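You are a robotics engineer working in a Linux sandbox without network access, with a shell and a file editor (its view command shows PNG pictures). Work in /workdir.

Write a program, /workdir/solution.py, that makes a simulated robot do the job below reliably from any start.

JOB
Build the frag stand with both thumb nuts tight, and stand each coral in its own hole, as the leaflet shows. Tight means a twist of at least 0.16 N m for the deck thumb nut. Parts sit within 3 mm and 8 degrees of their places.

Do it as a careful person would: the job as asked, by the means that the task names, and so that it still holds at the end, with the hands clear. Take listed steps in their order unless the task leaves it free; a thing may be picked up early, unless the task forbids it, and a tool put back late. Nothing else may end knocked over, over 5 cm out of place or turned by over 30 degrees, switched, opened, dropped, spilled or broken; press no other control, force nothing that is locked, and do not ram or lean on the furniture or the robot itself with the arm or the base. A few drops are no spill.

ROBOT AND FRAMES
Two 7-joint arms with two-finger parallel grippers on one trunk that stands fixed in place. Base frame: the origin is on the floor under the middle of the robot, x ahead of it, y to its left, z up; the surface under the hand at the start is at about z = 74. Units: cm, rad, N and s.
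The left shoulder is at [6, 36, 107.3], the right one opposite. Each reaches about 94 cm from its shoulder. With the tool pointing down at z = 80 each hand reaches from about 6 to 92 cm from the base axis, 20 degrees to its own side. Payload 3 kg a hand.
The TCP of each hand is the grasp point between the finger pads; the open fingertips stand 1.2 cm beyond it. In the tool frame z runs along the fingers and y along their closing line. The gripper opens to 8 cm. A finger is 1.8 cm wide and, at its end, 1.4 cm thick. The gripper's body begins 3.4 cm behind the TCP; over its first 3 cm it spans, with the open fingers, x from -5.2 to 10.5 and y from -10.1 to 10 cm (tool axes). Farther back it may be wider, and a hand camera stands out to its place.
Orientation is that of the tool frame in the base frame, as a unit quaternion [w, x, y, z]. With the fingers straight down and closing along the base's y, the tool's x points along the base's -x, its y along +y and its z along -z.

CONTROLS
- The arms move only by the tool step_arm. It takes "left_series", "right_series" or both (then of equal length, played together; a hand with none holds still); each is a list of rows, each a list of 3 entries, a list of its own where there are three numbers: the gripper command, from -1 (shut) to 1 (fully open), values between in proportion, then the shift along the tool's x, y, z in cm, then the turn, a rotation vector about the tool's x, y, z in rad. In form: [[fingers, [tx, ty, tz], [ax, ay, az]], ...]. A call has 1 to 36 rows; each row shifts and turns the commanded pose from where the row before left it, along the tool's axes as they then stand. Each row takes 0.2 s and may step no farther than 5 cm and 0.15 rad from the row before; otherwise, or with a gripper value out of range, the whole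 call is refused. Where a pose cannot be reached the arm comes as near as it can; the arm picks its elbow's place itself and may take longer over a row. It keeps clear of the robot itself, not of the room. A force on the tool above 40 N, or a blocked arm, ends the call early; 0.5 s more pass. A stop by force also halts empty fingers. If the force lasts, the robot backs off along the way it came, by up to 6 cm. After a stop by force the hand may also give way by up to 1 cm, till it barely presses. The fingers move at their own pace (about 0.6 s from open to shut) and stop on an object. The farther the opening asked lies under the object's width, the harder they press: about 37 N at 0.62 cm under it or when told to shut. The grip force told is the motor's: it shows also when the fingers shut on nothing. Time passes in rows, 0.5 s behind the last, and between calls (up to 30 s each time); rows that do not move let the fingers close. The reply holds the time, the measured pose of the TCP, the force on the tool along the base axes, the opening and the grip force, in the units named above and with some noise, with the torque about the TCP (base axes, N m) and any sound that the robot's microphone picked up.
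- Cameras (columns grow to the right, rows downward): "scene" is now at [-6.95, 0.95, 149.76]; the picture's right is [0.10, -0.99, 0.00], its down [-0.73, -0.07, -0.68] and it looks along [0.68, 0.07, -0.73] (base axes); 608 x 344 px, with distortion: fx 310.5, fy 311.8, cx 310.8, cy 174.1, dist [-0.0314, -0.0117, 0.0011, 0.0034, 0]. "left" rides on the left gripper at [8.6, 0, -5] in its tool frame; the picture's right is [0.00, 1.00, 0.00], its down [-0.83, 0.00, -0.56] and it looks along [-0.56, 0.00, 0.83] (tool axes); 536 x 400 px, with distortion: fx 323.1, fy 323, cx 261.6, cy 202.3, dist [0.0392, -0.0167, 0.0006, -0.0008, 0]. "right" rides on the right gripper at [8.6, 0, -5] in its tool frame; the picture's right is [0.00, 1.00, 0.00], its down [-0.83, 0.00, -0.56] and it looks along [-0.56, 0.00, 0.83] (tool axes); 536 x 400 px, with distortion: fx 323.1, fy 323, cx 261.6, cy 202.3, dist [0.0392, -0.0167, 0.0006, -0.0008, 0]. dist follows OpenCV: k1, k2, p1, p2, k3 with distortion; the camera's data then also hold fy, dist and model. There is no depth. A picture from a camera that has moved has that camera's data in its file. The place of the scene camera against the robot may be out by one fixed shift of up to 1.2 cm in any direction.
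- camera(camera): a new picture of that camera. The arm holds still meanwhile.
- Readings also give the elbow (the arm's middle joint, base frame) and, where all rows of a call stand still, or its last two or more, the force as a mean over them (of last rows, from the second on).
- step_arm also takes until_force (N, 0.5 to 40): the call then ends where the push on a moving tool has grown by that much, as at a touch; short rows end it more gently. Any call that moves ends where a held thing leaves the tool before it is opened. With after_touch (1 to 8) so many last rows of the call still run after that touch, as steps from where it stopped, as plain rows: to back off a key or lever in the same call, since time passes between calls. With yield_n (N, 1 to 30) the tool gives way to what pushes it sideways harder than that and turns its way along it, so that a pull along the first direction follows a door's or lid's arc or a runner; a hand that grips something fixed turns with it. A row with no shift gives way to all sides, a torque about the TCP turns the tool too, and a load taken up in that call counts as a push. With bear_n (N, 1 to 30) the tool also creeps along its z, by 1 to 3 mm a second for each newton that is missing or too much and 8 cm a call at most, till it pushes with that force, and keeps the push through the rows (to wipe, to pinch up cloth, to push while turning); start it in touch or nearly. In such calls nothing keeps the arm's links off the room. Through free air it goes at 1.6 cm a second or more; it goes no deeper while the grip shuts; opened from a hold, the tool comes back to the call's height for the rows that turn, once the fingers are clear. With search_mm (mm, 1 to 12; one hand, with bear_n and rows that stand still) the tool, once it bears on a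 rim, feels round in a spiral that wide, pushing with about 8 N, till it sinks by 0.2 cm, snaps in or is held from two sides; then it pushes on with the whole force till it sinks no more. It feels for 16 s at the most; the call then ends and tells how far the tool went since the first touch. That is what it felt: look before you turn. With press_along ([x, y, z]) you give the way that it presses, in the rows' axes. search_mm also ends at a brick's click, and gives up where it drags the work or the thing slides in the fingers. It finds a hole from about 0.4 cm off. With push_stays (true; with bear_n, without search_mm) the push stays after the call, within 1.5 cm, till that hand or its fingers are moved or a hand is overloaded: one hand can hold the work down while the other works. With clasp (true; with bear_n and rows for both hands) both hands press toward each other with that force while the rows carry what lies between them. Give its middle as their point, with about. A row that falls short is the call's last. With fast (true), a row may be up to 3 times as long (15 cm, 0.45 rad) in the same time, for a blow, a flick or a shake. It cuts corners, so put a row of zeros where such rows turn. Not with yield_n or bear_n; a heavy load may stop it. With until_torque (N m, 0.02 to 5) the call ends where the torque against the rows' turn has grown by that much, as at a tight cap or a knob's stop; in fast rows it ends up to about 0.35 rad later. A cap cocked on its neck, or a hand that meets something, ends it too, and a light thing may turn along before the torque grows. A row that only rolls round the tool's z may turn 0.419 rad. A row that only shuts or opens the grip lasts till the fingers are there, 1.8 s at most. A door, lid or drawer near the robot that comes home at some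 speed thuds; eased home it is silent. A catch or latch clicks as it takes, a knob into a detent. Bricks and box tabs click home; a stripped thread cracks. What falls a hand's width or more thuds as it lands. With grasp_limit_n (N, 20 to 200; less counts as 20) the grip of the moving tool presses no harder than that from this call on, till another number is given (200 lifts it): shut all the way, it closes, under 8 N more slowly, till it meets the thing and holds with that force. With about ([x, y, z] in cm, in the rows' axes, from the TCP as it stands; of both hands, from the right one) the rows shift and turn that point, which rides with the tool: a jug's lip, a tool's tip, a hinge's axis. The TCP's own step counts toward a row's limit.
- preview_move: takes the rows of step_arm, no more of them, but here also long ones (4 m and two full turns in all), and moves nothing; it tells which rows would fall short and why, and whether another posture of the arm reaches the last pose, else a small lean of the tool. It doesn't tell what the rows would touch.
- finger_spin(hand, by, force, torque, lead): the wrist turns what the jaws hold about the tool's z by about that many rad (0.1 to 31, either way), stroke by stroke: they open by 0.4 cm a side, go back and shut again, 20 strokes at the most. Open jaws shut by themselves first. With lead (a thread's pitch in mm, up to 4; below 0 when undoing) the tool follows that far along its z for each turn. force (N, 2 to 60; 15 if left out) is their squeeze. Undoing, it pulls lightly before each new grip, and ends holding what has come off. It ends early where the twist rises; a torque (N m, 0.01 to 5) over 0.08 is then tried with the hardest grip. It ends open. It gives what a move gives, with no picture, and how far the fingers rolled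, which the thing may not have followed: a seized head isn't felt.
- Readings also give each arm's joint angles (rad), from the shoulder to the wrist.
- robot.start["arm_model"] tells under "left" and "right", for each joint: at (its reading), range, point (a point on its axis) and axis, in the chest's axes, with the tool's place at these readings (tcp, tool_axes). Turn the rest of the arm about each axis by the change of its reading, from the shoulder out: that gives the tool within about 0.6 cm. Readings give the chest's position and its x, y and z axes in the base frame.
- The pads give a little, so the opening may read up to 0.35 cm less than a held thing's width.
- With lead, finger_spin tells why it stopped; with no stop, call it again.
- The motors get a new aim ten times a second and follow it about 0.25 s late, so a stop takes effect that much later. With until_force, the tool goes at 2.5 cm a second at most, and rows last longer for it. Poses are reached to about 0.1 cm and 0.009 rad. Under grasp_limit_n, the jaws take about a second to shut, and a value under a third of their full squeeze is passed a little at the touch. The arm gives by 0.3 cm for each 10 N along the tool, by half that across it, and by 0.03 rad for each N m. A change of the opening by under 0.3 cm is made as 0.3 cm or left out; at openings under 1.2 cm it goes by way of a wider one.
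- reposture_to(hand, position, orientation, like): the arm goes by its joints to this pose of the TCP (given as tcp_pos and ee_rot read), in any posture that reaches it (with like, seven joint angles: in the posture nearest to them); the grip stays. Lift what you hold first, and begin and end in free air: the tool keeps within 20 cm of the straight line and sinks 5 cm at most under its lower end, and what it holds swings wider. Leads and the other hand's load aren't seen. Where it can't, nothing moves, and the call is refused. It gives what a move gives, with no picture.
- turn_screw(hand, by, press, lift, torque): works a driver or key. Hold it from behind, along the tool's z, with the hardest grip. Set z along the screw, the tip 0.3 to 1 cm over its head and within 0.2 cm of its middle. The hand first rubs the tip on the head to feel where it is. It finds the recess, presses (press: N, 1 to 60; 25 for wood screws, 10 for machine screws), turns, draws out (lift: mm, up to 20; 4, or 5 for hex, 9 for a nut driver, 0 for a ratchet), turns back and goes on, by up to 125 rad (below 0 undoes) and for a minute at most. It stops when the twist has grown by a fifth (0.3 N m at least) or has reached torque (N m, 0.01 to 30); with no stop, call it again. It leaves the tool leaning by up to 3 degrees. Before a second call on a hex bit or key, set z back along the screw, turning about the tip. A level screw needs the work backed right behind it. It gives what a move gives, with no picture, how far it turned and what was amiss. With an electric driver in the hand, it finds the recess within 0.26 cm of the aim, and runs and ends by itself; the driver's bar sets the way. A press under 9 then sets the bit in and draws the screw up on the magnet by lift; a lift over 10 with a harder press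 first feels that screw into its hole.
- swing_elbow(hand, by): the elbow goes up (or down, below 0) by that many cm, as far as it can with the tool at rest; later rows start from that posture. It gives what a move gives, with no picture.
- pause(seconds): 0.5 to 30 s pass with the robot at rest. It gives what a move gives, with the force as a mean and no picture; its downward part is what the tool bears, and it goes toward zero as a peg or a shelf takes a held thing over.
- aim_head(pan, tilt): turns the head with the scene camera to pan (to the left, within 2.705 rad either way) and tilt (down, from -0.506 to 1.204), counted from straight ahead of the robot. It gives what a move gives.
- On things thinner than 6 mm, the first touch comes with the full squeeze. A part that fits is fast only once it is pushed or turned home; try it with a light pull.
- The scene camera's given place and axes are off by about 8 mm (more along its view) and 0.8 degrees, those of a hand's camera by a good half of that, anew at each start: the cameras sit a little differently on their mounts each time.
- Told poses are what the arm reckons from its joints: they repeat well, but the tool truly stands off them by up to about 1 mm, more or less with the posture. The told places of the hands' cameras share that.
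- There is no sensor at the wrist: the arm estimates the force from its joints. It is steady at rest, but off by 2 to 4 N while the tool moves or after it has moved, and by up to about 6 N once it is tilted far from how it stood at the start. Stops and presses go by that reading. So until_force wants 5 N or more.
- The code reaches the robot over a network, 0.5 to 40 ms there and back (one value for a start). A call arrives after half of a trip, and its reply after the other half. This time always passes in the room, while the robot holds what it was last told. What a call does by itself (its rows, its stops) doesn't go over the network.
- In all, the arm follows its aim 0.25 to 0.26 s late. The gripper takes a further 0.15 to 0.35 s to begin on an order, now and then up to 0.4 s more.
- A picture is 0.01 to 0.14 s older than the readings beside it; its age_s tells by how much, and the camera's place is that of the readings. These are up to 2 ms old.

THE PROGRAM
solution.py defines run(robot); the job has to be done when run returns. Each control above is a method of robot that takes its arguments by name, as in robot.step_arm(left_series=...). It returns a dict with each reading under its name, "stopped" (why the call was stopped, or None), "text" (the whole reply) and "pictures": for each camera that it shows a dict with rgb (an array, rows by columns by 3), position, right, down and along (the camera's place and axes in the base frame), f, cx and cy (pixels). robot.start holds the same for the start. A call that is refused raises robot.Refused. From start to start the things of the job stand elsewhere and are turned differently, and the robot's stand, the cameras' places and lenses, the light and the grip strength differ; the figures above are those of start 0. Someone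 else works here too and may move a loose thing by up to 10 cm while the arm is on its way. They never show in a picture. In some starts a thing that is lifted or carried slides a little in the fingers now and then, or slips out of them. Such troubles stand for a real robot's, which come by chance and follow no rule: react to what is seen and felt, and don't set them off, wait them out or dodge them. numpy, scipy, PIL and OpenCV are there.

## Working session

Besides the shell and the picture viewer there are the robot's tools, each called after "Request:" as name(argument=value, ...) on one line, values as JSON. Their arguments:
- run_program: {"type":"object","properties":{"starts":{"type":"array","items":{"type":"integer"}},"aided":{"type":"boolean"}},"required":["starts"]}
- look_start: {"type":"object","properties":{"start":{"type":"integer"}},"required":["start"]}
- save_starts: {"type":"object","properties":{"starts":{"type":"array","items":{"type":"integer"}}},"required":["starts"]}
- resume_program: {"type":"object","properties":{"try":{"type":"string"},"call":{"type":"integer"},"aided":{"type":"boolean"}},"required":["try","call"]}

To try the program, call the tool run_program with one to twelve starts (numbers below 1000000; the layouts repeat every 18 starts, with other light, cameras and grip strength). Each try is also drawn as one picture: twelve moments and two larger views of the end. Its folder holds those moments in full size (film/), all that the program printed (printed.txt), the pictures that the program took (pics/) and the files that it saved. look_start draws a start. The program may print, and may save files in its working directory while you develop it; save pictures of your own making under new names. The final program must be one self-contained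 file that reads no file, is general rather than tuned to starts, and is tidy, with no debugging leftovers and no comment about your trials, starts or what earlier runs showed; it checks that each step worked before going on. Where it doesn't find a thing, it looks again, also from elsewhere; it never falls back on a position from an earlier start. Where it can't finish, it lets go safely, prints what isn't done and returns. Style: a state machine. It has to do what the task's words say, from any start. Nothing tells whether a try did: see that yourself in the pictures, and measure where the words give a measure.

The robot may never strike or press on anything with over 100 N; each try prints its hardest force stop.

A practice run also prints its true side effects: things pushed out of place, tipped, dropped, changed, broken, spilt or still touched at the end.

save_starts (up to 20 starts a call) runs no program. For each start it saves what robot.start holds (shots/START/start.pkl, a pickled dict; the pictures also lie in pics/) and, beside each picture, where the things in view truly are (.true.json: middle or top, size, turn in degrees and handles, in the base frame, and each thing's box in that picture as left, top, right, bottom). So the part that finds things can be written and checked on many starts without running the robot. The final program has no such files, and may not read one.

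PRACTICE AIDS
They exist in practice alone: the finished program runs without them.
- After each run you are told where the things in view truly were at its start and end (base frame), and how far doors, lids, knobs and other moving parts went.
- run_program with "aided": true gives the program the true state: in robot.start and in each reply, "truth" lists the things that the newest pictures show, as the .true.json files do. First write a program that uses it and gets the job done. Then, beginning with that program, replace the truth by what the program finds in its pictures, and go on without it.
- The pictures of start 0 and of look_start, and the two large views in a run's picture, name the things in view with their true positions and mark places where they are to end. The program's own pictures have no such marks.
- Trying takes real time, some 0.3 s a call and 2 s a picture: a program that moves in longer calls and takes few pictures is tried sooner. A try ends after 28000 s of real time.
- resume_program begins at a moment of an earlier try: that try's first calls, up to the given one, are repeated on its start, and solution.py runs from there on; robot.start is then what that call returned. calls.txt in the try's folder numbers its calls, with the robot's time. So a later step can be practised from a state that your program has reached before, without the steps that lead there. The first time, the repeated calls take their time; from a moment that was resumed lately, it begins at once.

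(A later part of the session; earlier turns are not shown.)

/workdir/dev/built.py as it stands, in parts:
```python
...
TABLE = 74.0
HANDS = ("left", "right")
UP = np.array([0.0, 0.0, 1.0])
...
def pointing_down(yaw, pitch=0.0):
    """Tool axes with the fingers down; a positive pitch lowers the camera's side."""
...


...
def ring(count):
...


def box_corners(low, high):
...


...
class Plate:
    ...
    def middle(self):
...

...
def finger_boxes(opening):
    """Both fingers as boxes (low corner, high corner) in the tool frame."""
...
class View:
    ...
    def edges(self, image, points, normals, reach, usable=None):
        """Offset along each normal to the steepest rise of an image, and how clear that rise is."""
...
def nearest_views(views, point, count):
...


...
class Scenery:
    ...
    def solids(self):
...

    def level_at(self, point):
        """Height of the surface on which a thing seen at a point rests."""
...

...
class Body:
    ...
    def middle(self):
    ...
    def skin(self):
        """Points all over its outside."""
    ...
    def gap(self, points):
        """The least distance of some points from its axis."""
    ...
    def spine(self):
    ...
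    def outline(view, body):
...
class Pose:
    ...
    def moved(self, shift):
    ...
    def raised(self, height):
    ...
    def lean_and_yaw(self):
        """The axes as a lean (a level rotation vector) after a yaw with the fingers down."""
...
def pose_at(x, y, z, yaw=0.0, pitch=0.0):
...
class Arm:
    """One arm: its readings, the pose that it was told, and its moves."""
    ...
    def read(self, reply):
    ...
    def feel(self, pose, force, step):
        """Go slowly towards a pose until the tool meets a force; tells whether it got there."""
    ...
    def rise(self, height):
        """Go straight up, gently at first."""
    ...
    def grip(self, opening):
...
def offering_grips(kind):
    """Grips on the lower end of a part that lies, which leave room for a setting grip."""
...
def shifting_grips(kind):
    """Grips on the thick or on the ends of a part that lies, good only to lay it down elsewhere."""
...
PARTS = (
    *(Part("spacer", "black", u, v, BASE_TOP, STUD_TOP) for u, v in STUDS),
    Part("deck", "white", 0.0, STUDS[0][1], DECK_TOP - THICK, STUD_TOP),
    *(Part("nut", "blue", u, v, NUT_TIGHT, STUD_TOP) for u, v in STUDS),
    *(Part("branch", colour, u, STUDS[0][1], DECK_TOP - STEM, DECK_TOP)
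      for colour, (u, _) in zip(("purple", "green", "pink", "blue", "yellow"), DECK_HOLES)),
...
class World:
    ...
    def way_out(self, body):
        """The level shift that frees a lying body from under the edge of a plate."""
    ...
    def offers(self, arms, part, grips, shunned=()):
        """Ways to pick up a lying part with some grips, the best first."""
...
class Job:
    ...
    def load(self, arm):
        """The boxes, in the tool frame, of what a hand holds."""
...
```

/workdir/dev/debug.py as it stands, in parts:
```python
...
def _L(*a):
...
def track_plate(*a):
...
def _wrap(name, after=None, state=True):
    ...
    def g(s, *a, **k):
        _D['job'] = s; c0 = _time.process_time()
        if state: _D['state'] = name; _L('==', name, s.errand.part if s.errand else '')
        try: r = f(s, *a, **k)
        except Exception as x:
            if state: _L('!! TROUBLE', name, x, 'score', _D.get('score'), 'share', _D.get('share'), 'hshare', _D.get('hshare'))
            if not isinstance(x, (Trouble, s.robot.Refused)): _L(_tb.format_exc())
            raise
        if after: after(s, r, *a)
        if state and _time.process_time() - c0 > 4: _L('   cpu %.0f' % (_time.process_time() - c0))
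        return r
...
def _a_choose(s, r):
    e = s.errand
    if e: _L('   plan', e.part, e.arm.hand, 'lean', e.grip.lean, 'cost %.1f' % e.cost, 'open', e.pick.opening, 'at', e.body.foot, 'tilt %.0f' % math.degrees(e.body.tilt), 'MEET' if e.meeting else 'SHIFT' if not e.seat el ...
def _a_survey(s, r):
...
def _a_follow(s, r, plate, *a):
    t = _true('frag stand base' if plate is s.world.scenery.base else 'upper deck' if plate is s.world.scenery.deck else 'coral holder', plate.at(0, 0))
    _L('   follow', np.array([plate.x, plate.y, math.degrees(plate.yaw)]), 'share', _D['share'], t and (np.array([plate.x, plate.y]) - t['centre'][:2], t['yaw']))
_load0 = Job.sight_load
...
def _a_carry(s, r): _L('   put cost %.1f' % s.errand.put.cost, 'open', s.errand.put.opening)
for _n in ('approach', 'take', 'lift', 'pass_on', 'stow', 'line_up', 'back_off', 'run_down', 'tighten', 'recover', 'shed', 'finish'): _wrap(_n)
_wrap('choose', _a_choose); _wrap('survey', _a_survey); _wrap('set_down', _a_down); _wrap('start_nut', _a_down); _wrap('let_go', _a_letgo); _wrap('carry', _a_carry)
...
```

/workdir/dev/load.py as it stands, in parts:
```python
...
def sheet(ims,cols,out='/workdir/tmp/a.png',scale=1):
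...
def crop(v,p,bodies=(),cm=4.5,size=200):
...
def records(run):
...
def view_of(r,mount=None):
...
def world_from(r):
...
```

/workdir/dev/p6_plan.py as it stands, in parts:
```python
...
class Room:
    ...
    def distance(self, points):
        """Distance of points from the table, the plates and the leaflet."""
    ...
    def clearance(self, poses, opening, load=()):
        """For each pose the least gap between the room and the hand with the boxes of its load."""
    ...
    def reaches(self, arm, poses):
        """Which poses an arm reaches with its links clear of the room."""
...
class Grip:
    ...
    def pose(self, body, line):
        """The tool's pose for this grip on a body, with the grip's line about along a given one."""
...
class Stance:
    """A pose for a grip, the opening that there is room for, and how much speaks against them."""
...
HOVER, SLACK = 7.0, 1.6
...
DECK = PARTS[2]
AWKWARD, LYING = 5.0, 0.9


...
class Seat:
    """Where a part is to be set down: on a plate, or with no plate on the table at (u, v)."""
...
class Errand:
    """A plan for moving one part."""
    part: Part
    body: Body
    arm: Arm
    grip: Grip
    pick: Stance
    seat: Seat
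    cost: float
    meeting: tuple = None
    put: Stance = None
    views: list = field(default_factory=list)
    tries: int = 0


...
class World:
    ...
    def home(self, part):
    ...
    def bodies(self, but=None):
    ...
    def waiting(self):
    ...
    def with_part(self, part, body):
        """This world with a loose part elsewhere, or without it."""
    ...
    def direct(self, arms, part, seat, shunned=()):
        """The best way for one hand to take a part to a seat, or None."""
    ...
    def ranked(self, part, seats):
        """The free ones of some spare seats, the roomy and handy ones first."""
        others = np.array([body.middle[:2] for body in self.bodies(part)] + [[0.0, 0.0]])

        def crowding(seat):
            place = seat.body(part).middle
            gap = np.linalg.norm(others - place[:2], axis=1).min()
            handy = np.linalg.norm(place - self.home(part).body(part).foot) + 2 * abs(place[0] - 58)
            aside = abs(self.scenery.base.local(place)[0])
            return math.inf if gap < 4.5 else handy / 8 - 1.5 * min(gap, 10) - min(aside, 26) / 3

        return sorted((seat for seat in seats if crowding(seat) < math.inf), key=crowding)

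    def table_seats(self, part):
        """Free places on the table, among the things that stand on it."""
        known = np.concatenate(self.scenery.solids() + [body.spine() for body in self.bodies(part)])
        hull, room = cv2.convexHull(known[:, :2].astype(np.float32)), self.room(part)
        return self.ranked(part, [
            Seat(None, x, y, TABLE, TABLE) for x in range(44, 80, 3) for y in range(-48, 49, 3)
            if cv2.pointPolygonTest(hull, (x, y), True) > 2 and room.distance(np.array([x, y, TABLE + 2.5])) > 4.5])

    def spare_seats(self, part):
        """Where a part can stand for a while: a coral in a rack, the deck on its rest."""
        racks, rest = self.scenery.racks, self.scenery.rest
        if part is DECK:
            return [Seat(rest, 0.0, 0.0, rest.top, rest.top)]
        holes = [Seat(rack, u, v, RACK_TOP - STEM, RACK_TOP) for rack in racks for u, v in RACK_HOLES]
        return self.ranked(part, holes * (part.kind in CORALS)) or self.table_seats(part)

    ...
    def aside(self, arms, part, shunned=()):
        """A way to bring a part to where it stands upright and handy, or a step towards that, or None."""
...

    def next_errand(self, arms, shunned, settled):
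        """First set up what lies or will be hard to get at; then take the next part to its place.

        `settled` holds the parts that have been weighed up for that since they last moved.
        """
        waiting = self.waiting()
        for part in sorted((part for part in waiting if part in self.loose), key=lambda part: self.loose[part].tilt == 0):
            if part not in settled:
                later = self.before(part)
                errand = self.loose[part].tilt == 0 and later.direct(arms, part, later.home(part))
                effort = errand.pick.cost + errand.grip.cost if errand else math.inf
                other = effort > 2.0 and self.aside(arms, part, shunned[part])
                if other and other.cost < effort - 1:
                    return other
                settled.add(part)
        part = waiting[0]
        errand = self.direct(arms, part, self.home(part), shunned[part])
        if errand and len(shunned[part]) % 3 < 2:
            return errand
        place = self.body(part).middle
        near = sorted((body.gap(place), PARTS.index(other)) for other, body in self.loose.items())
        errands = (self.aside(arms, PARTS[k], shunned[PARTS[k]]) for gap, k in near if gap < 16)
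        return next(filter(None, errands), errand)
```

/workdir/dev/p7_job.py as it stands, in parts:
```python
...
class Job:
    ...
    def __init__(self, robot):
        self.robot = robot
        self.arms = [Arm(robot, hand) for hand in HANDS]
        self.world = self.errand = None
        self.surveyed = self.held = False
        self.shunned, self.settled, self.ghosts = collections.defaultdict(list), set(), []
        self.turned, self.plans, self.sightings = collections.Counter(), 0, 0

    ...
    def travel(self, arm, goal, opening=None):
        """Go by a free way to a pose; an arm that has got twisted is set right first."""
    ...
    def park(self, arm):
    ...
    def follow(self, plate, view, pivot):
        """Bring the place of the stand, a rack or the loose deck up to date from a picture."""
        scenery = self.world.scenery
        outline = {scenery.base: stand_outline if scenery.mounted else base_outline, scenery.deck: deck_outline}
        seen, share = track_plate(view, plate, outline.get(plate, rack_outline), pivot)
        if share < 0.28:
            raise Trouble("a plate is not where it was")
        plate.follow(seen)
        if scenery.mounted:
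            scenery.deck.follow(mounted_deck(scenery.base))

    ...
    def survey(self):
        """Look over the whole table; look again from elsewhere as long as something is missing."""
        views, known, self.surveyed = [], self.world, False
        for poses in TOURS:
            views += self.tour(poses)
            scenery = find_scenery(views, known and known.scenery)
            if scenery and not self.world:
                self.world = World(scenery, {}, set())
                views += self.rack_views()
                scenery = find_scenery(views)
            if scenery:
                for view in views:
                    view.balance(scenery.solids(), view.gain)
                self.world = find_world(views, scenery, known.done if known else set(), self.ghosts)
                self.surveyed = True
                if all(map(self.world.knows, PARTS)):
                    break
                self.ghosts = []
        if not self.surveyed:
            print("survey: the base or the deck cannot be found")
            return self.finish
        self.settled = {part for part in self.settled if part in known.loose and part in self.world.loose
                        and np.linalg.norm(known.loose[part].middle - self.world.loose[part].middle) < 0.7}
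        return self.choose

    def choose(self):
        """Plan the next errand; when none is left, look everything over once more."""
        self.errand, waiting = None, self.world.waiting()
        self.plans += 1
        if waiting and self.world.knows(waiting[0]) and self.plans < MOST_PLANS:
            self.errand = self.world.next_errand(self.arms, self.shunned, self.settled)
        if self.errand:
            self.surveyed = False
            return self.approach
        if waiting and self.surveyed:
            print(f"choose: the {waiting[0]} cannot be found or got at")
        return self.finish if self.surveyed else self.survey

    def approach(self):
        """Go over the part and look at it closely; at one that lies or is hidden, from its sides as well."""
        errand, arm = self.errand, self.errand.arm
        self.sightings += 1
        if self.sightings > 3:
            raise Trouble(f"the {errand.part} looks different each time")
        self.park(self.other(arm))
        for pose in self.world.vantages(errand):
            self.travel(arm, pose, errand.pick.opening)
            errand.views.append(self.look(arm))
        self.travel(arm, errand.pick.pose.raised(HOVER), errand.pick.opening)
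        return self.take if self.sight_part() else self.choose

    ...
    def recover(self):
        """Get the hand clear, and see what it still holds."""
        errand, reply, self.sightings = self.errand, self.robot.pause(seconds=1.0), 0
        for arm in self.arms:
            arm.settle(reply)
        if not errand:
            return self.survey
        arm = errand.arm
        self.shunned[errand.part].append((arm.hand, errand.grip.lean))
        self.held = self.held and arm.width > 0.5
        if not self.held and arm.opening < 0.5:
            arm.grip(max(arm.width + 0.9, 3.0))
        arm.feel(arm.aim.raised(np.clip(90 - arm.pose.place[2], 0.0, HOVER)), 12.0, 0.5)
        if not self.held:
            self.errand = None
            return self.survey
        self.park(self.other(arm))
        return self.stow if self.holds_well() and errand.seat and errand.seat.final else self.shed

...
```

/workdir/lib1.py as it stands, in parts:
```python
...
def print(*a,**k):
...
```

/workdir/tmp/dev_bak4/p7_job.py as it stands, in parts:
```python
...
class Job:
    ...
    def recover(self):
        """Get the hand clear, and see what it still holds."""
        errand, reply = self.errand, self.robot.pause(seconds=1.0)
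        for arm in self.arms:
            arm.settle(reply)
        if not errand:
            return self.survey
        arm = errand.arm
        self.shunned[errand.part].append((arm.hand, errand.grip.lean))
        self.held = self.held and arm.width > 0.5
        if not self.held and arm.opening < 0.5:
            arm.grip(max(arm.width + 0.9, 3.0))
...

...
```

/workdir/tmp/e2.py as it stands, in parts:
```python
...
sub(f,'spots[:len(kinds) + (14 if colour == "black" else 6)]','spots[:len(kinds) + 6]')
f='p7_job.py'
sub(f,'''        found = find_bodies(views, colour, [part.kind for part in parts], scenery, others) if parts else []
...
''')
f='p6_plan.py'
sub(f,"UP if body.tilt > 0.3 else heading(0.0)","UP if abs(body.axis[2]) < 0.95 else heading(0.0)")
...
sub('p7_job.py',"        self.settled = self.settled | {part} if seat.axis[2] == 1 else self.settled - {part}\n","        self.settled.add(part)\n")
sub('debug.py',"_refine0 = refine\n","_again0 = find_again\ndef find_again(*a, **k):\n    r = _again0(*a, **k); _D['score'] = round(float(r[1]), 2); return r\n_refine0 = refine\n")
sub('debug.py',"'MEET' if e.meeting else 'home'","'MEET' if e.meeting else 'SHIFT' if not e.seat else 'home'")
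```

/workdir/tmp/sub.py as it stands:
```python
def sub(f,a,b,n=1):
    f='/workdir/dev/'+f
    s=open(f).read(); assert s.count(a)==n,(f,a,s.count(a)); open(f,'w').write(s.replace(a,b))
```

View /workdir/tmp/a.png

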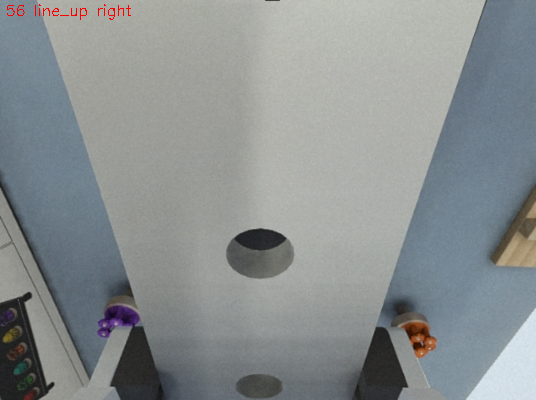

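```bash
cd /workdir && grep -A400 "TROUBLE approach" runs/033_start112/log.txt | grep "plan\|==\|cpu\|red dome" | cut -c1-200 | tail -22; for f in runs/033*/log.txt runs/029*/log.txt; do grep -A14 "== line_up white deck" $f | grep "follow" | tail -2 | cut -c15-100; grep -A8 "== set_down white deck" $f | grep -c search; done | paste - - - | head -20; cd tmp; cat > t65.py <<'E'
from t59 import *
import collections
start=pickle.load(open('/workdir/shots/0/start.pkl','rb'))
rob=types.SimpleNamespace(start=dict(start,stopped=None)); arms=[Arm(rob,h) for h in HANDS]
R=records('033_start112'); W=world_from(R[-1]); p=PARTS[10]; b=W.loose[p]; print(b,W.way_out(b))
for G in (offering_grips(p.kind),shifting_grips(p.kind)):
    O=W.offers(arms,p,G); print(len(G),[(o.arm.hand,o.grip.lean,round(o.cost,1)) for o in O])
V=[view_of(r) for r in R[-16:]]; sheet([crop(v,b.middle,[b],cm=8,size=300) for v in nearest_views(V,b.middle,4)],4)
print([tru(r,'red dome coral') for r in R[-16:] if tru(r,'red dome coral')][:1])
E
python3 t65.py
```

```text
1091.6 c935 !! TROUBLE approach the red dome coral is not where it was score 0.0 share 0.7 hshare 0.6
1091.6 c935 == recover red dome coral
1096.3 c937 == survey 
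 [('red dome cor', array([84.42, 17.79, 76.6 ]), 2.0), ('orange polyp', array([57.67, 12.13, 74.  ]), 0.0), ('yellow dome ', array([ 55.17, -24.51,  74.  ]), 0.0), ('green polyp ', array([ 86.82, -26.
1119.6 c964    cpu 9
1119.6 c964 == choose 
1119.6 c964    plan purple polyp coral left lean 0 cost 0.0 open 4.45 at [81.52 12.23 74.  ] tilt 0 ('RACK', array([61.44, 26.25, 74.8 ]))
1119.6 c964    cpu 8
1119.6 c964 == approach purple polyp coral
1142.5 c970 == take purple polyp coral
1149.7 c977 == lift purple polyp coral
1152.1 c979 == carry purple polyp coral
1154.8 c981 == line_up purple polyp coral
1160.2 c988 == set_down purple polyp coral
1163.1 c989 == let_go purple polyp coral
1166.6 c992 == choose purple polyp coral
1166.6 c992 == survey 
 [('red dome cor', array([84.65, 17.7 , 76.35]), 2.0), ('orange polyp', array([57.67, 12.1 , 74.  ]), 0.0), ('yellow dome ', array([ 55.19, -24.52,  74.  ]), 0.0), ('green polyp ', array([ 86.91, -26.
1192.2 c1018    cpu 10
1192.2 c1018 == choose 
1192.2 c1018 == finish 
 follow [ 55.35  -9.95 -74.11] share 0.83 (array([ 0.05, -0.15]), -74.0)	 follow [ 55.33  -9.81 -74.15] share 0.76 (array([ 0.03, -0.01]), -74.0)	0
 follow [ 69.01  -5.68 -96.85] share 0.77 (array([ 0.01, -0.08]), -97.0)	 follow [ 68.98  -5.68 -96.79] share 0.73 (array([-0.02, -0.08]), -97.0)	0
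 follow [ 68.54  -2.65 -85.79] share 0.6 (array([-0.06, -0.05]), -86.0)	 follow [ 68.6   -2.81 -85.93] share 0.78 (array([-0.  , -0.21]), -86.0)	0
 follow [ 53.72   2.74 -87.78] share 0.73 (array([ 0.12, -0.26]), -88.0)	 follow [ 53.67   2.86 -87.67] share 0.67 (array([ 0.07, -0.14]), -88.0)	0
 follow [ 67.31  -4.11 -93.87] share 0.63 (array([ 0.01, -0.01]), -94.0)	 follow [ 67.32  -4.11 -93.66] share 0.76 (array([ 0.02, -0.01]), -94.0)	0
 follow [ 66.33 -15.52 -93.77] share 0.41 (array([ 0.03, -0.02]), -94.0)	 follow [ 66.4  -15.52 -93.99] share 0.77 (array([ 0.1 , -0.02]), -94.0)	0
 follow [ 66.04  -1.82 -88.84] share 0.39 (array([-0.06, -0.02]), -89.0)	 follow [ 66.08  -1.7  -88.95] share 0.82 (array([-0.02,  0.1 ]), -89.0)	1
 follow [ 61.59  11.73 -84.97] share 0.82 (array([0.09, 0.03]), -85.0)	 follow [ 61.54  11.69 -84.99] share 0.79 (array([ 0.04, -0.01]), -85.0)	0
 follow [ 56.43  -2.9  -92.83] share 0.76 (array([0.03, 0.1 ]), -93.0)	 follow [ 56.42  -2.98 -92.97] share 0.65 (array([0.02, 0.02]), -93.0)	0
 follow [ 56.79 -11.96 -94.39] share 0.77 (array([-0.01, -0.16]), -94.0)	 follow [ 56.8  -11.87 -94.4 ] share 0.68 (array([-0.  , -0.07]), -94.0)	0
 follow [ 63.06  -0.6  -86.27] share 0.81 (array([0.06, 0.1 ]), -86.0)	 follow [ 63.07  -0.69 -86.29] share 0.79 (array([0.07, 0.01]), -86.0)	0
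 follow [ 52.83   3.   -87.41] share 0.51 (array([-0.07, -0.  ]), -88.0)	 follow [ 52.84   2.9  -87.61] share 0.77 (array([-0.06, -0.1 ]), -88.0)	1
follow [ 60.44   2.92 -88.37] share 0.7 (array([0.14, 0.02]), -88.0)	 follow [ 60.41   2.95 -88.34] share 0.61 (array([0.11, 0.05]), -88.0)	0
 follow [ 63.05  -0.6  -86.07] share 0.79 (array([-0.05, -0.  ]), -86.0)	 follow [ 63.05  -0.62 -85.95] share 0.73 (array([-0.05, -0.02]), -86.0)	1
 follow [ 66.07  -9.56 -92.12] share 0.79 (array([0.07, 0.04]), -92.0)	 follow [ 65.99  -9.59 -92.2 ] share 0.66 (array([-0.01,  0.01]), -92.0)	0
 follow [ 61.56   3.2  -80.4 ] share 0.77 (array([-0.04, -0.  ]), -80.0)	 follow [ 61.53   3.2  -80.36] share 0.68 (array([-0.07, -0.  ]), -80.0)	0
Body(kind='dome', colour='red', foot=array([84.42, 17.79, 76.6 ]), axis=array([-0.41,  0.82, -0.41])) [0. 0. 0.]
18 []
52 []
[{'name': 'red dome coral', 'centre': [83.6, 19.5, 75.5], 'size': [3.0, 3.0, 4.4], 'yaw': 74.0, 'tilt': 109, 'foot_top_z': [73.0, 78.0]}]
```

View /workdir/tmp/a.png

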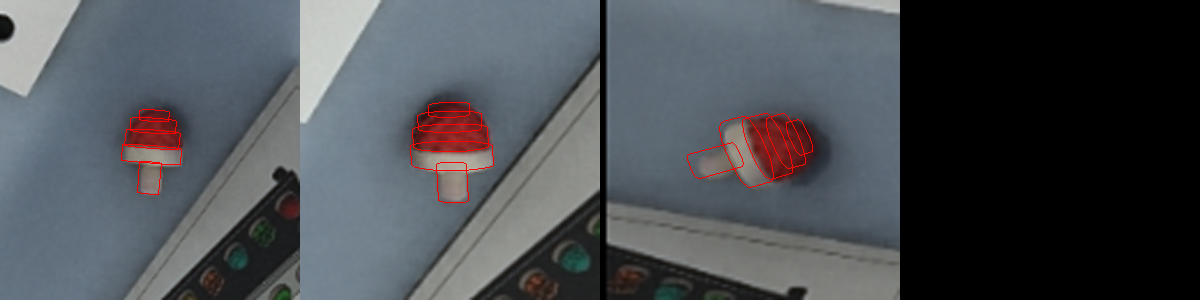

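```bash
cd /workdir && grep -B32 -A12 "TROUBLE" runs/033_start122/log.txt | grep -v " pic " | cut -c1-190 | sed "s/{'until_force'/{/; s/ q3 [-0-9.]*//"; grep -A200 "TROUBLE" runs/033_start122/log.txt | grep "plan\|sight\|bears\|nut (" | head -14 | cut -c1-160
```

```text
 398.7 c289 == take blue nut
 401.2 c290    . step r n5 p[68.16, -35.93, 77.87] f[-0.6, 0.0, 0.8] tz-0.04 w3.98 q7 -0.382 {: 10.0}  
 401.2 c292    sight ok score 0.97 err [  2.67 -48.93  -7.75] tilt 0/0 yaw 173.0
 402.2 c293    . step r n1 p[68.1, -35.92, 77.11] f[-0.6, 0.2, -0.5] tz-0.04 w3.98 q7 -0.382   
 403.5 c294    . step r n4 p[68.12, -35.92, 75.72] f[-1.3, -1.2, 0.5] tz-0.05 w3.98 q7 -0.384 {: 8.0}  
 404.6 c295    . step r n1 p[68.12, -35.92, 75.72] f[-1.0, -1.0, 0.5] tz-0.05 w2.37 q7 -0.384   
 404.6 c295 == lift blue nut
 406.1 c296    . step r n5 p[68.13, -35.92, 78.2] f[0.3, -0.7, -2.4] tz-0.2 w2.37 q7 -0.38 {: 12.0}  
 407.0 c297    . step r n2 p[68.0, -35.94, 82.63] f[-1.5, -0.6, -0.2] tz-0.13 w2.37 q7 -0.375   
 407.0 c297 == carry blue nut
 409.2 c299    . step r n8 p[67.21, -13.94, 89.45] f[-0.1, -0.2, -1.5] tz-0.26 w2.37 q7 -0.956   
 409.2 c299    put cost 0.0 open 3.3
 409.2 c299 == line_up blue nut
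 409.2 c300    load share 0.68 moved [-0.01  0.    0.04] [-0.01  0.  ] toolerr [26.25 -6.56 -5.84] tilt 1/0
 409.2 c300    follow [ 63.05  -0.77 -86.4 ] share 0.72 (array([ 0.05, -0.07]), -86.0)
 411.3 c301    . step r n4 p[67.2, -13.97, 86.69] f[0.2, 0.5, 0.8] tz-0.08 w2.37 q7 -0.956 {: 10.0}  
 411.3 c302    load share 0.68 moved [-0.02 -0.03  0.02] [-0.  0.] toolerr [26.3  -6.34 -3.1 ] tilt 1/0
 411.3 c302    follow [ 63.09  -0.76 -86.41] share 0.65 (array([ 0.09, -0.06]), -86.0)
 412.9 c303    . step r n2 p[67.12, -13.98, 85.12] f[0.2, -0.4, 0.7] tz-0.06 w2.37 q7 -0.951 {: 10.0}  
 413.6 c304    . step r n1 p[67.24, -13.97, 85.1] f[-0.3, 0.7, 0.2] tz-0.28 w2.37 q7 -0.948   
 413.6 c304 == start_nut blue nut
 415.5 c305    . step r n8 p[67.24, -14.02, 84.22] f[0.2, -0.8, 0.3] tz-0.12 w2.44 q7 -0.944 {: 5.0} stopped in row 6 (right hand): TOUCH 
 415.5 c305    height 0.09 -> run_down
 415.5 c305 == run_down blue nut
 416.2 c306    . step r n1 p[67.25, -13.98, 84.24] f[0.1, -0.4, 0.1] tz-0.13 w2.44 q7 -0.946   
 418.2 c307    . step r n7 p[67.27, -14.04, 84.27] f[0.7, 0.1, 1.9] tz-0.1 w2.44 q7 1.539 {'until_torque': 0.25}  
 419.3 c308    . step r n1 p[67.21, -14.05, 84.15] f[0.3, -0.1, 0.5] tz-0.19 w3.24 q7 1.548   
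 422.4 c309    . step r n13 p[67.21, -14.02, 84.17] f[0.9, -0.4, -0.1] tz-0.27 w3.24 q7 -2.883   
 423.5 c310    . step r n1 p[67.23, -14.05, 84.23] f[-0.6, -0.6, -0.2] tz-0.15 w0.0 q7 -2.875   
 423.5 c310 !! TROUBLE run_down the right hand does not hold the blue nut as it should score 0.97 share 0.65 hshare 0.68
 423.5 c310 == recover blue nut
 425.1 c311    . paus {'seconds': 1.0}  
 426.2 c312    . step r n1 p[67.22, -14.05, 84.23] f[-0.6, -0.6, 0.0] tz-0.15 w2.99 q7 -2.875   
 429.1 c313    . step r n12 p[67.23, -14.1, 89.96] f[-0.6, 0.0, -1.0] tz-0.27 w2.99 q7 -2.913 {: 12.0}  
 429.1 c313 == survey 
 430.5 c314    . repo l n0 p[38.02, 50.05, 108.02] f[-1.0, -1.2, 2.0] tz0.19 w3.66 q7 -0.419 {'position': [38.061875, 50.035625, 108.033125], 'orientation': [0.0006249980002558078, 6.
 436.1 c316    . step r n25 p[38.05, -50.11, 107.95] f[0.6, 0.9, -0.8] tz-0.15 w2.99 q7 -0.634   
 437.5 c317    . repo r n0 p[38.01, -50.03, 108.02] f[-0.4, -0.4, 0.3] tz-0.07 w2.99 q7 -0.414 {'position': [38.0125, -50.0275, 107.9875], 'orientation': [-0.00024999948437689405, 0.0
 439.1 c318    . step l n3 p[44.0, 39.97, 107.96] f[0.9, -1.2, 1.9] tz0.09 w8.0 q7 -0.136 r n3 p[43.97, -39.95, 107.99] f[0.1, -0.9, 0.2] tz-0.12 w8.0 q7 -0.141 q3 0.2   
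 441.1 c321    . step l n6 p[42.01, 16.95, 102.86] f[0.3, -2.6, 0.9] tz0.12 w8.0 q7 -0.045 r n6 p[41.95, -16.97, 103.02] f[-0.1, -0.8, -0.3] tz0.0 w8.0 q7 -0.051 q3 0.5   
 457.2 c341    plan blue nut right lean 180 cost 4.0 open 4.0 at [ 47.5  -12.31  75.7 ] tilt 180 MEET
 485.6 c353    sight ok score 0.95 err [-18.   -25.16  -7.75] tilt 180/0 yaw 173.0
 488.3 c356    sight ok score 0.93 err [-17.99 -25.14  -7.75] tilt 180/0 yaw 173.0
 540.4 c391    plan blue nut left lean 0 cost 0.1 open 4.0 at [62. 36. 74.] tilt 0 home
 541.8 c395    sight ok score 0.94 err [-3.5  23.17 -7.75] tilt 0/0 yaw 173.0
 544.3 c398    sight ok score 0.93 err [-3.51 23.18 -7.75] tilt 0/0 yaw 173.0
 644.6 c445    nut ([65.5, 12.8, 82.6], 173.0, 0) base ([63.0, -0.9, 78.3], -87.0) 4.52 the twist at the wrist rose to the torqu
 654.0 c457    bears True turns 6.02
 656.5 c460    plan purple branch coral right lean 0 cost 0.2 open 4.45 at [ 76.19 -36.45  74.  ] tilt 0 home
 664.5 c466    sight ok score 0.89 err [0.04 0.08 0.  ] tilt 0/0 yaw -134.0
 667.1 c469    sight ok score 0.89 err [0.06 0.08 0.  ] tilt 0/0 yaw -134.0
```

```bash
cd /workdir && python3 - <<'E'
import glob,re
for f in sorted(glob.glob('runs/03[23]*/log.txt')+glob.glob('runs/029*/log.txt')):
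    L=open(f).read().split('\n')
    for i,l in enumerate(L):
        if '== run_down' in l and 'height' in L[i-1]:
            j=max(k for k in range(i) if '== start_nut' in L[k])
            g=lambda l:(re.search(r'p\[(.*?)\]',l).group(1).split(', ')[2],re.search(r' w([\d.]+)',l).group(1),float(re.search(r'q7 (\S+)',l).group(1)),re.search(r'f\[(.*?)\]',l).group(1).split(', ')[2])
            a,b,c,d=g(L[j-1]),g(L[i-2]),g(L[i+2]),g(L[i+5])
            t=next((x for x in L[i:] if 'bears' in x),'')
            print(f[5:17],'steps',i-j-2,L[i-1].split('height')[1][:6],'w',a[1],b[1],c[1],d[1],'z',b[0],c[0],'fz',b[3],c[3],'stroke %.1f'%abs(c[2]-b[2]),t[-11:])
E
grep -A200 "TROUBLE" runs/033_start122/log.txt | grep "follow\|base (" | cut -c1-160 | head -20;  grep "follow" runs/033_start122/log.txt | tail -34 | cut -c1-60 | paste - -
```

```text
029_start75/ steps 1  0.06  w 2.42 2.42 2.42 2.38 z 84.03 83.99 fz -1.7 -1.5 stroke 3.2  turns 6.26
029_start75/ steps 1  0.02  w 2.34 2.31 2.31 2.34 z 84.11 84.1 fz -0.5 0.6 stroke 0.7  turns 6.17
029_start86/ steps 7  0.03  w 2.38 2.32 2.32 2.34 z 84.13 84.09 fz 0.9 -0.8 stroke 2.7  turns 4.46
029_start86/ steps 1  0.06  w 2.32 2.32 2.32 2.34 z 84.14 84.09 fz 1.3 2.0 stroke 2.3  turns 6.11
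029_start87/ steps 1  0.02  w 2.35 2.35 2.35 2.37 z 84.1 84.05 fz 0.0 -0.4 stroke 2.5  turns 5.99
029_start87/ steps 6  0.10  w 2.37 2.35 2.35 2.44 z 84.19 84.09 fz 0.3 2.4 stroke 4.1  turns 6.22
029_start89/ steps 1  0.02  w 2.39 2.39 2.38 2.33 z 84.15 84.11 fz 1.7 -0.2 stroke 2.8  turns 6.24
029_start89/ steps 1  0.01  w 2.32 2.31 2.31 2.35 z 84.1 84.05 fz -0.2 1.0 stroke 2.4  turns 6.03
032_start94/ steps 1  -0.02 w 2.3 2.3 2.3 2.37 z 84.16 84.08 fz -0.4 -0.2 stroke 3.5  turns 5.93
032_start94/ steps 1  -0.01 w 2.34 2.34 2.34 2.37 z 84.04 84.01 fz 0.1 -0.2 stroke 2.5  turns 5.35
032_start95/ steps 1  0.01  w 2.33 2.33 2.33 2.4 z 84.09 84.03 fz 1.5 0.2 stroke 3.3  turns 6.11
032_start95/ steps 1  0.02  w 2.33 2.33 2.33 2.35 z 84.09 84.01 fz 2.5 1.3 stroke 2.5  turns 6.09
033_start109 steps 1  0.01  w 2.41 2.41 2.41 2.44 z 84.04 84.0 fz -0.4 -0.9 stroke 2.4  turns 6.09
033_start109 steps 1  -0.01 w 2.41 2.35 2.35 2.35 z 84.07 84.04 fz -0.5 0.7 stroke 2.8  turns 6.09
033_start110 steps 1  -0.01 w 2.41 2.41 2.41 2.37 z 84.13 84.09 fz 2.3 2.8 stroke 3.0  turns 6.01
033_start110 steps 4  -0.04 w 2.33 2.29 2.29 2.33 z 84.2 84.21 fz -2.4 -0.1 stroke 2.4  turns 6.44
033_start112 steps 1  0.02  w 2.34 2.32 2.32 2.34 z 84.07 84.03 fz 2.9 2.1 stroke 2.9  turns 5.99
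033_start112 steps 1  0.01  w 2.34 2.32 2.3 2.32 z 84.12 84.07 fz 0.0 -2.1 stroke 2.3  turns 6.03
033_start113 steps 1  0.02  w 2.35 2.35 2.35 2.38 z 84.12 84.08 fz 1.4 -0.6 stroke 2.6  turns 4.79
033_start113 steps 1  0.01  w 2.31 2.31 2.31 2.35 z 84.15 84.1 fz 0.7 1.4 stroke 2.5  turns 5.96
033_start114 steps 1  0.06  w 2.31 2.31 2.31 2.36 z 84.04 83.99 fz -0.2 -0.7 stroke 2.7  turns 6.00
033_start114 steps 1  0.04  w 2.39 2.4 2.4 2.39 z 84.15 84.15 fz -1.5 0.1 stroke 0.5  turns 5.21
033_start115 steps 1  0.03  w 2.38 2.38 2.38 2.39 z 84.15 84.1 fz 1.1 3.0 stroke 2.9  turns 6.19
033_start115 steps 6  0.11  w 2.39 2.39 2.39 2.38 z 84.13 84.13 fz -0.1 2.0 stroke 2.3  turns 5.28
033_start116 steps 1  0.04  w 2.32 2.32 2.32 2.37 z 84.12 84.07 fz -0.4 1.5 stroke 3.4  turns 5.93
033_start116 steps 1  0.01  w 2.34 2.32 2.32 2.32 z 84.08 84.08 fz -0.8 0.6 stroke 0.7  turns 6.04
033_start117 steps 1  -0.00 w 2.38 2.32 2.32 2.36 z 84.16 84.11 fz -0.4 -1.3 stroke 2.7  turns 6.01
033_start117 steps 1  0.08  w 2.32 2.32 2.32 2.32 z 84.21 84.14 fz 0.3 0.4 stroke 2.8  turns 6.01
033_start118 steps 1  0.05  w 2.38 2.36 2.36 2.4 z 84.19 84.14 fz 0.9 0.2 stroke 3.0  turns 6.04
033_start118 steps 1  0.06  w 2.4 2.38 2.38 2.4 z 84.06 84.03 fz 1.5 1.5 stroke 2.3  turns 6.01
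033_start119 steps 5  0.14  w 2.39 2.33 2.33 2.39 z 84.26 84.21 fz -0.2 0.5 stroke 2.8  turns 6.09
033_start119 steps 9  0.25  w 2.37 2.33 2.33 2.35 z 84.33 84.26 fz 1.7 1.2 stroke 2.5  turns 5.38
033_start122 steps 1  0.01  w 2.37 2.37 2.37 2.42 z 84.1 84.02 fz 2.7 1.8 stroke 3.1  turns 6.02
033_start122 steps 1  0.09  w 2.37 2.44 2.44 0.0 z 84.22 84.27 fz 0.3 1.9 stroke 2.5  turns 6.02
033_start122 steps 1  -0.02 w 2.37 2.35 2.35 2.35 z 84.15 84.1 fz 2.7 1.8 stroke 2.6  turns 6.02
033_start124 steps 1  0.05  w 2.32 2.32 2.32 2.35 z 84.14 84.09 fz 0.6 0.2 stroke 2.4  turns 6.18
033_start124 steps 1  -0.01 w 2.35 2.35 2.32 2.35 z 84.16 84.13 fz -0.6 -1.2 stroke 2.8  turns 6.19
 553.5 c406    follow [ 63.13  -0.88 -86.6 ] share 0.77 (array([ 0.03, -0.08]), -86.0)
 555.4 c408    follow [ 63.13  -0.87 -86.58] share 0.76 (array([ 0.03, -0.07]), -86.0)
 644.6 c445    nut ([65.5, 12.8, 82.6], 173.0, 0) base ([63.0, -0.9, 78.3], -87.0) 4.52 the twist at the wrist rose to the torqu
 656.5 c460    follow [ 63.06  -0.94 -86.86] share 0.7 (array([ 0.06, -0.04]), -87.0)
 656.5 c460    follow [ 63.06  -0.94 -86.86] share 0.7 (arra	 676.7 c477    follow [ 62.96  -0.98 -86.98] share 0.74 (arr
 678.7 c479    follow [ 62.98  -0.96 -86.94] share 0.72 (arr	 689.4 c488    follow [ 62.96  -0.99 -86.91] share 0.73 (arr
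 705.4 c503    follow [ 62.96  -0.94 -86.87] share 0.73 (arr	 707.4 c505    follow [ 62.96  -0.95 -86.89] share 0.73 (arr
 715.7 c511    follow [ 62.92  -0.95 -86.87] share 0.72 (arr	 729.5 c526    follow [ 62.96  -0.94 -86.89] share 0.75 (arr
 731.6 c528    follow [ 62.96  -0.95 -86.91] share 0.77 (arr	 740.3 c534    follow [ 62.97  -0.97 -86.95] share 0.78 (arr
 755.0 c550    follow [ 62.96  -0.97 -86.93] share 0.78 (arr	 757.8 c552    follow [ 62.97  -0.93 -87.  ] share 0.76 (arr
 766.1 c558    follow [ 62.98  -0.92 -86.92] share 0.78 (arr	 782.8 c573    follow [ 62.95  -0.97 -86.99] share 0.77 (arr
 784.7 c575    follow [ 62.96  -0.94 -87.  ] share 0.75 (arr	 807.2 c582    follow [ 62.47  -1.26 -88.38] share 0.7 (arra
 828.8 c600    follow [ 62.53  -1.26 -88.54] share 0.62 (arr	 830.8 c602    follow [ 62.52  -1.24 -88.56] share 0.57 (arr
 841.1 c609    follow [ 62.49  -1.28 -88.56] share 0.6 (arra	 859.9 c627    follow [ 62.44  -1.3  -88.54] share 0.6 (arra
 861.9 c629    follow [ 62.49  -1.26 -88.45] share 0.56 (arr	 877.1 c639    follow [ 62.39  -1.27 -88.4 ] share 0.6 (arra
 895.2 c656    follow [ 62.47  -1.21 -88.15] share 0.6 (arra	 897.2 c658    follow [ 62.46  -1.22 -88.13] share 0.56 (arr
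 905.3 c664    follow [ 62.46  -1.2  -88.15] share 0.58 (arr	 921.0 c679    follow [ 62.44  -1.24 -88.2 ] share 0.61 (arr
 923.0 c681    follow [ 62.44  -1.26 -88.11] share 0.54 (arr	 931.0 c687    follow [ 62.41  -1.24 -88.29] share 0.63 (arr
 951.2 c704    follow [ 62.38  -1.22 -88.36] share 0.64 (arr	 953.2 c706    follow [ 62.36  -1.23 -88.24] share 0.59 (arr
 961.1 c712    follow [ 62.38  -1.23 -88.36] share 0.64 (arr	 981.6 c728    follow [ 62.38  -1.18 -88.38] share 0.57 (arr
 983.5 c730    follow [ 62.37  -1.21 -88.29] share 0.54 (arr	 991.7 c736    follow [ 62.4   -1.21 -88.45] share 0.63 (arr
```

```bash
cd /workdir && cat > tmp/st.py <<'E'
import glob,re,sys,collections
n=collections.Counter()
for f in sorted(glob.glob(f'/workdir/runs/{sys.argv[1]}*/log.txt')):
    L=open(f).read().split('\n')
    for i,l in enumerate(L):
        if '== set_down' in l:
            j=next((k for k in range(i+1,len(L)) if ' == ' in L[k]),i); n['all']+=1
            if j-i>4 or any('search' in x or 'yield' in x for x in L[i:j]):
                n['odd']+=1
                ld=[x for x in L[i-12:i] if 'load' in x][-1]; fo=[x for x in L[i-12:i] if 'follow' in x][-1:]
                print(f[14:26],l.split()[1],l.split('set_down')[1][:14],'calls',j-i-2,'S' if any('search' in x for x in L[i:j]) else '','Y' if any('yield' in x for x in L[i:j]) else '',L[j-1].split('height')[-1][:18],'%.0fs'%(float(L[j].split()[0])-float(l.split()[0])),ld[ld.find('toolerr'):] if 'toolerr' in ld else '',fo and fo[0][fo[0].find('share'):][:36])
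print(n)
E
python3 tmp/st.py 033; grep -A12 "c575 " runs/033_start122/log.txt | cut -c1-330 | tail -14
```

```text
033_start112 c84  black spacer calls 2 S   -0.02 -> let_go 12s toolerr [ 0.02  0.06 -0.  ] tilt 0/0 share 0.67 (array([ 0.11, -0.03]), -
033_start113 c366  pink branch c calls 2 S   -0.01 -> let_go 10s toolerr [-0.15 -0.02 -0.  ] tilt 0/1 share 0.77 (array([ 0.06, -0.14]), -
033_start115 c489  pink branch c calls 2 S   -0.09 -> let_go 5s toolerr [-0.16 -0.11  0.08] tilt 1/2 share 0.76 (array([-0.01, -0.14]), -
033_start115 c513  blue branch c calls 2 S   0.02 -> let_go 7s toolerr [-0.15 -0.09 -0.15] tilt 0/0 share 0.62 (array([-0.09, -0.12]), -
033_start115 c537  yellow branch calls 2 S   0.06 -> let_go 6s toolerr [-0.17 -0.14 -0.13] tilt 0/0 share 0.56 (array([-0.06,  0.  ]), -
033_start116 c348  white deck calls 2 S   0.04 -> let_go 6s toolerr [ 0.16  0.01 -0.06] tilt 0/0 share 0.82 (array([-0.02,  0.1 ]), -
033_start117 c432  red dome cora calls 2 S   -0.00 -> let_go 8s toolerr [-0.12  0.05  0.01] tilt 0/0 share 0.55 (array([-0.01,  0.05]), -
033_start117 c561  teal dome cor calls 2 S   0.01 -> let_go 8s toolerr [-0.15  0.02  0.07] tilt 0/1 share 0.56 (array([ 0.04, -0.03]), -
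033_start122 c576  yellow branch calls 2 S   -0.11 -> let_go 17s toolerr [-0.06  0.04  0.05] tilt 0/1 share 0.75 (array([ 0.06, -0.04]), -
033_start122 c603  red dome cora calls 2 S   -0.07 -> let_go 5s toolerr [-0.18  0.03  0.09] tilt 0/1 share 0.57 (array([0.02, 0.06]), -89
033_start122 c633  green polyp c calls 2 S   -0.05 -> let_go 8s toolerr [-0.09 -0.04 -0.03] tilt 0/0 share 0.56 (array([-0.01,  0.04]), -
033_start124 c111  white deck calls 2 S   0.05 -> let_go 5s toolerr [ 0.06 -0.05 -0.02] tilt 0/0 share 0.77 (array([-0.06, -0.1 ]), -
033_start124 c278  purple branch calls 2 S   -0.03 -> let_go 10s toolerr [-0.09  0.04 -0.02] tilt 0/0 share 0.7 (array([ 0.02, -0.06]), -8
033_start124 c478  orange polyp  calls 2 S   -0.08 -> let_go 20s toolerr [-0.06  0.01  0.03] tilt 0/0 share 0.49 (array([-0.06, -0.02]), -
Counter({'all': 201, 'odd': 14})
 784.7 c575    load share 0.65 moved [-0.    0.01  0.03] [-0. -0.] toolerr [-0.06  0.04  0.05] tilt 0/1
 784.7 c575    follow [ 62.96  -0.94 -87.  ] share 0.75 (array([ 0.06, -0.04]), -87.0)
 786.1 c576    . step r n2 p[66.71, -9.78, 85.6] f[-0.6, 0.1, -0.1] tz-0.1 w2.83 q7 1.264 q3 0.0 {'until_force': 10.0}  
 786.1 c576 == set_down yellow branch coral
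 788.2 c577    . step r n14 p[66.77, -9.89, 84.67] f[-0.9, -0.3, -0.5] tz-0.15 w2.83 q7 1.258 q3 0.0 {'until_force': 5.0} stopped in row 7 (right hand): TOUCH 
 802.7 c578    . step r n4 p[65.92, -10.4, 83.22] f[3.3, -4.3, 7.2] tz-0.19 w2.85 q7 1.232 q3 0.0 {'bear_n': 6, 'search_mm': 4}  ['the right tool went since the first touch: [-0.84, -0.52, -0.05]']
 802.7 c578    height -0.11 -> let_go
 802.7 c578 == let_go yellow branch coral
 804.6 c579    . step r n1 p[65.92, -10.41, 83.22] f[0.2, -0.6, -0.4] tz-0.22 w3.75 q7 1.232 q3 0.0   
 806.1 c580    . step r n5 p[65.7, -10.2, 85.28] f[0.2, 0.2, -1.3] tz-0.29 w3.75 q7 1.243 q3 0.0 {'until_force': 12.0}  
 807.2 c581    . step r n2 p[65.88, -10.33, 90.22] f[0.1, -0.1, -1.1] tz-0.3 w3.75 q7 1.26 q3 0.0   
 807.2 c582    pic 113 right
 807.2 c582    follow [ 62.47  -1.26 -88.38] share 0.7 (array([-0.03,  0.04]), -89.0)
 807.2 c582    placed score 0.9 err [0.13 0.14 0.  ] tilt 0/0 yaw -66.0
```

```bash
cd /workdir/tmp && cat > e4.py <<'E'
from sub import sub
f='p6_plan.py'
sub(f,'''    """A plan for moving one part."""''','''    """A plan for moving one part: to a seat, to a meeting with the other hand, by a push, or else into the open."""''')
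sub(f,"    meeting: tuple = None\n","    meeting: tuple = None\n    push: Pose = None\n")
sub(f,"others = np.array([body.middle[:2] for body in self.bodies(part)] + [[0.0, 0.0]])","others = np.array([body.middle[:2] for body in self.bodies()] + [[0.0, 0.0]])")
a=open('/workdir/dev/'+f).read(); i=a.index('    def table_seats(self'); j=a.index('    def spare_seats(')
sub(f,a[i:j],'''    def inland(self, places):
        """How far each of some places lies within the ground that the things on the table stake out."""
        known = np.concatenate(self.scenery.solids() + [body.spine() for body in self.bodies()])
        hull = cv2.convexHull(known[:, :2].astype(np.float32))
        return np.array([cv2.pointPolygonTest(hull, (x, y), True) for x, y, _ in places])

    def table_seats(self, part):
        """Free places on the table, well away from its edges."""
        places = np.array(list(itertools.product(range(44, 80, 3), range(-48, 49, 3), [TABLE + 2.5])))
        places = places[(self.inland(places) > 2) & (self.room(part).distance(places) > 4.5)]
        return self.ranked(part, [Seat(None, x, y, TABLE, TABLE) for x, y, _ in places])

''')
a=open('/workdir/dev/'+f).read(); i=a.index('        if errand and len(shunned[part]) % 3 < 2:')
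sub(f,a[i:],'''        if not errand or len(shunned[part]) % 3 == 2:
            errand = part is not DECK and self.aside(arms, part, shunned[part]) or errand
        if errand:
            return errand
        other = self.in_the_way(arms, part)
        errand = other and (self.aside(arms, other, shunned[other]) or self.nudge(arms, other))
        return errand or part is not DECK and self.nudge(arms, part)


''')
sub(f,'''    def next_errand(''','''    def nudge(self, arms, part):
        """A way to push a part into the open with the fingertips, or None."""
        body, level = self.body(part), self.scenery.level_at(self.body(part).middle)
        site = np.array([*body.middle[:2], level])
        room, whole = (self.room(but, site if level > TABLE else None) for but in (part, None))
        paths = site + UP * 2.3 + ring(12)[:, None] * np.c_[[1.5, 3.0, 4.5, PUSH]]
        gaps = np.minimum(room.distance(paths), room.tree.query(paths)[0])
        worth = np.minimum(gaps[:, -1], self.inland(paths[:, -1]) + 3) * (gaps.min(axis=1) > 1.0)
        for k, slack in itertools.product([k for k in np.argsort(-worth) if worth[k] > 1.5], (1.2, 0.5)):
            way, options = ring(12)[k], []
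            for yaw, pitch in itertools.product(np.arange(18) * math.tau / 18, (0.0, 0.45, -0.45)):
                tips = np.concatenate([box_corners(*box) for box in finger_boxes(NUDGING)[:2]]) @ pointing_down(yaw, pitch).T
                back = ((site - body.skin()) @ way).max() + (tips @ way).max() + slack
                start = pose_at(*(site - back * way + UP * (0.35 - tips[:, 2].min())), yaw, pitch)
                down = [start.raised(z) for z in (HOVER, 4.0, 2.0, 0.0)]
                along = [start.moved(way * t + UP * z) for t, z in ((2.0, 0), (4.0, 0), (PUSH, 0), (PUSH, 3.0), (PUSH, HOVER))]
                if min(whole.clearance(down, NUDGING).min(), room.clearance(along, NUDGING).min()) > 0.35:
                    options += [Errand(part, body, arm, None, Stance(start, NUDGING, 0.0), None,
                                       abs(pitch) - arm.chain.side * site[1] / 40, push=along[2])
                                for arm in arms if room.reaches(arm, down + along).all()]
            if options:
                return min(options, key=lambda option: option.cost)
        return None

    def in_the_way(self, arms, part):
        """A loose part that keeps the hands from another or from its place, or None."""
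        world, places = self, [self.body(part).middle, self.home(part).body(part).middle]
        for other in sorted(self.loose.keys() - {part}, key=lambda other: self.loose[other].gap(places))[:6]:
            world = world.with_part(other, None)
            if world.direct(arms, part, world.home(part)) or part is not DECK and world.aside(arms, part):
                return other
        return None

    def next_errand(''')
sub(f,"AWKWARD, LYING = 5.0, 0.9","AWKWARD, LYING = 5.0, 0.9\nNUDGING, PUSH = 0.6, 6.0")
f='p7_job.py'
sub(f,'''        seen, share = track_plate(view, plate, outline.get(plate, rack_outline), pivot)
''','''        outline = outlines.get(plate, rack_outline)
        if len(outline(view, plate)) < 12:
            return
        seen, share = track_plate(view, plate, outline, pivot)
''')
sub(f,"outline = {scenery.base: stand","outlines = {scenery.base: stand")
sub(f,'''up to date from a picture."""''','''up to date, if a picture shows enough of it."""''')
sub(f,'''        self.errand, waiting = None, self.world.waiting()
        self.plans += 1
''','''        self.errand, waiting = None, self.world.waiting()
        if self.in_doubt:
            return self.survey
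        self.plans += 1
''')
sub(f,"            self.surveyed = False\n            return self.approach","            self.surveyed = False\n            return self.nudge if self.errand.push else self.approach")
sub(f,"self.surveyed = self.held = False","self.surveyed = self.in_doubt = self.held = False")
sub(f,"views, known, self.surveyed = [], self.world, False","views, known, self.surveyed, self.in_doubt = [], self.world, False, False")
sub(f,"errand, reply, self.sightings = self.errand, self.robot.pause(seconds=1.0), 0\n","errand, reply = self.errand, self.robot.pause(seconds=1.0)\n        self.sightings, self.in_doubt = 0, True\n")
sub(f,'''    def approach(self):''','''    def nudge(self):
        """Push a part that no grip gets at into the open."""
        errand, arm, self.errand = self.errand, self.errand.arm, None
        self.plans += 4
        self.park(self.other(arm))
        self.travel(arm, errand.pick.pose.raised(HOVER), errand.pick.opening)
        if arm.feel(errand.pick.pose, 8.0, 0.6):
            arm.feel(errand.push, 8.0, 0.25)
        arm.rise(HOVER)
        return self.survey

    def approach(self):''')
sub('debug.py',"    if e: _L('   plan'","    if e and e.push: _L('   plan NUDGE', e.part, e.arm.hand, e.pick.pose.place, e.push.place)\n    elif e: _L('   plan'")
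sub('debug.py',"for _n in ('approach',","for _n in ('nudge', 'approach',")
sub('debug.py',"'share', _D['share'],","'share', _D.get('share'),")
E
python3 e4.py; cat >> t65.py <<'E'
t0=time.time(); e=W.next_errand(arms,collections.defaultdict(list),set(W.loose)); print(e.part,e.arm.hand,e.pick.pose.place,e.pick.pose.lean_and_yaw(),e.push.place,time.time()-t0)
E
python3 t65.py | tail -1
```

```text
red dome coral left [83.52 24.73 75.55] (array([ 0., -0.,  0.]), 0.34906585039886584) [83.52 18.73 75.55] 10.515643119812012
```

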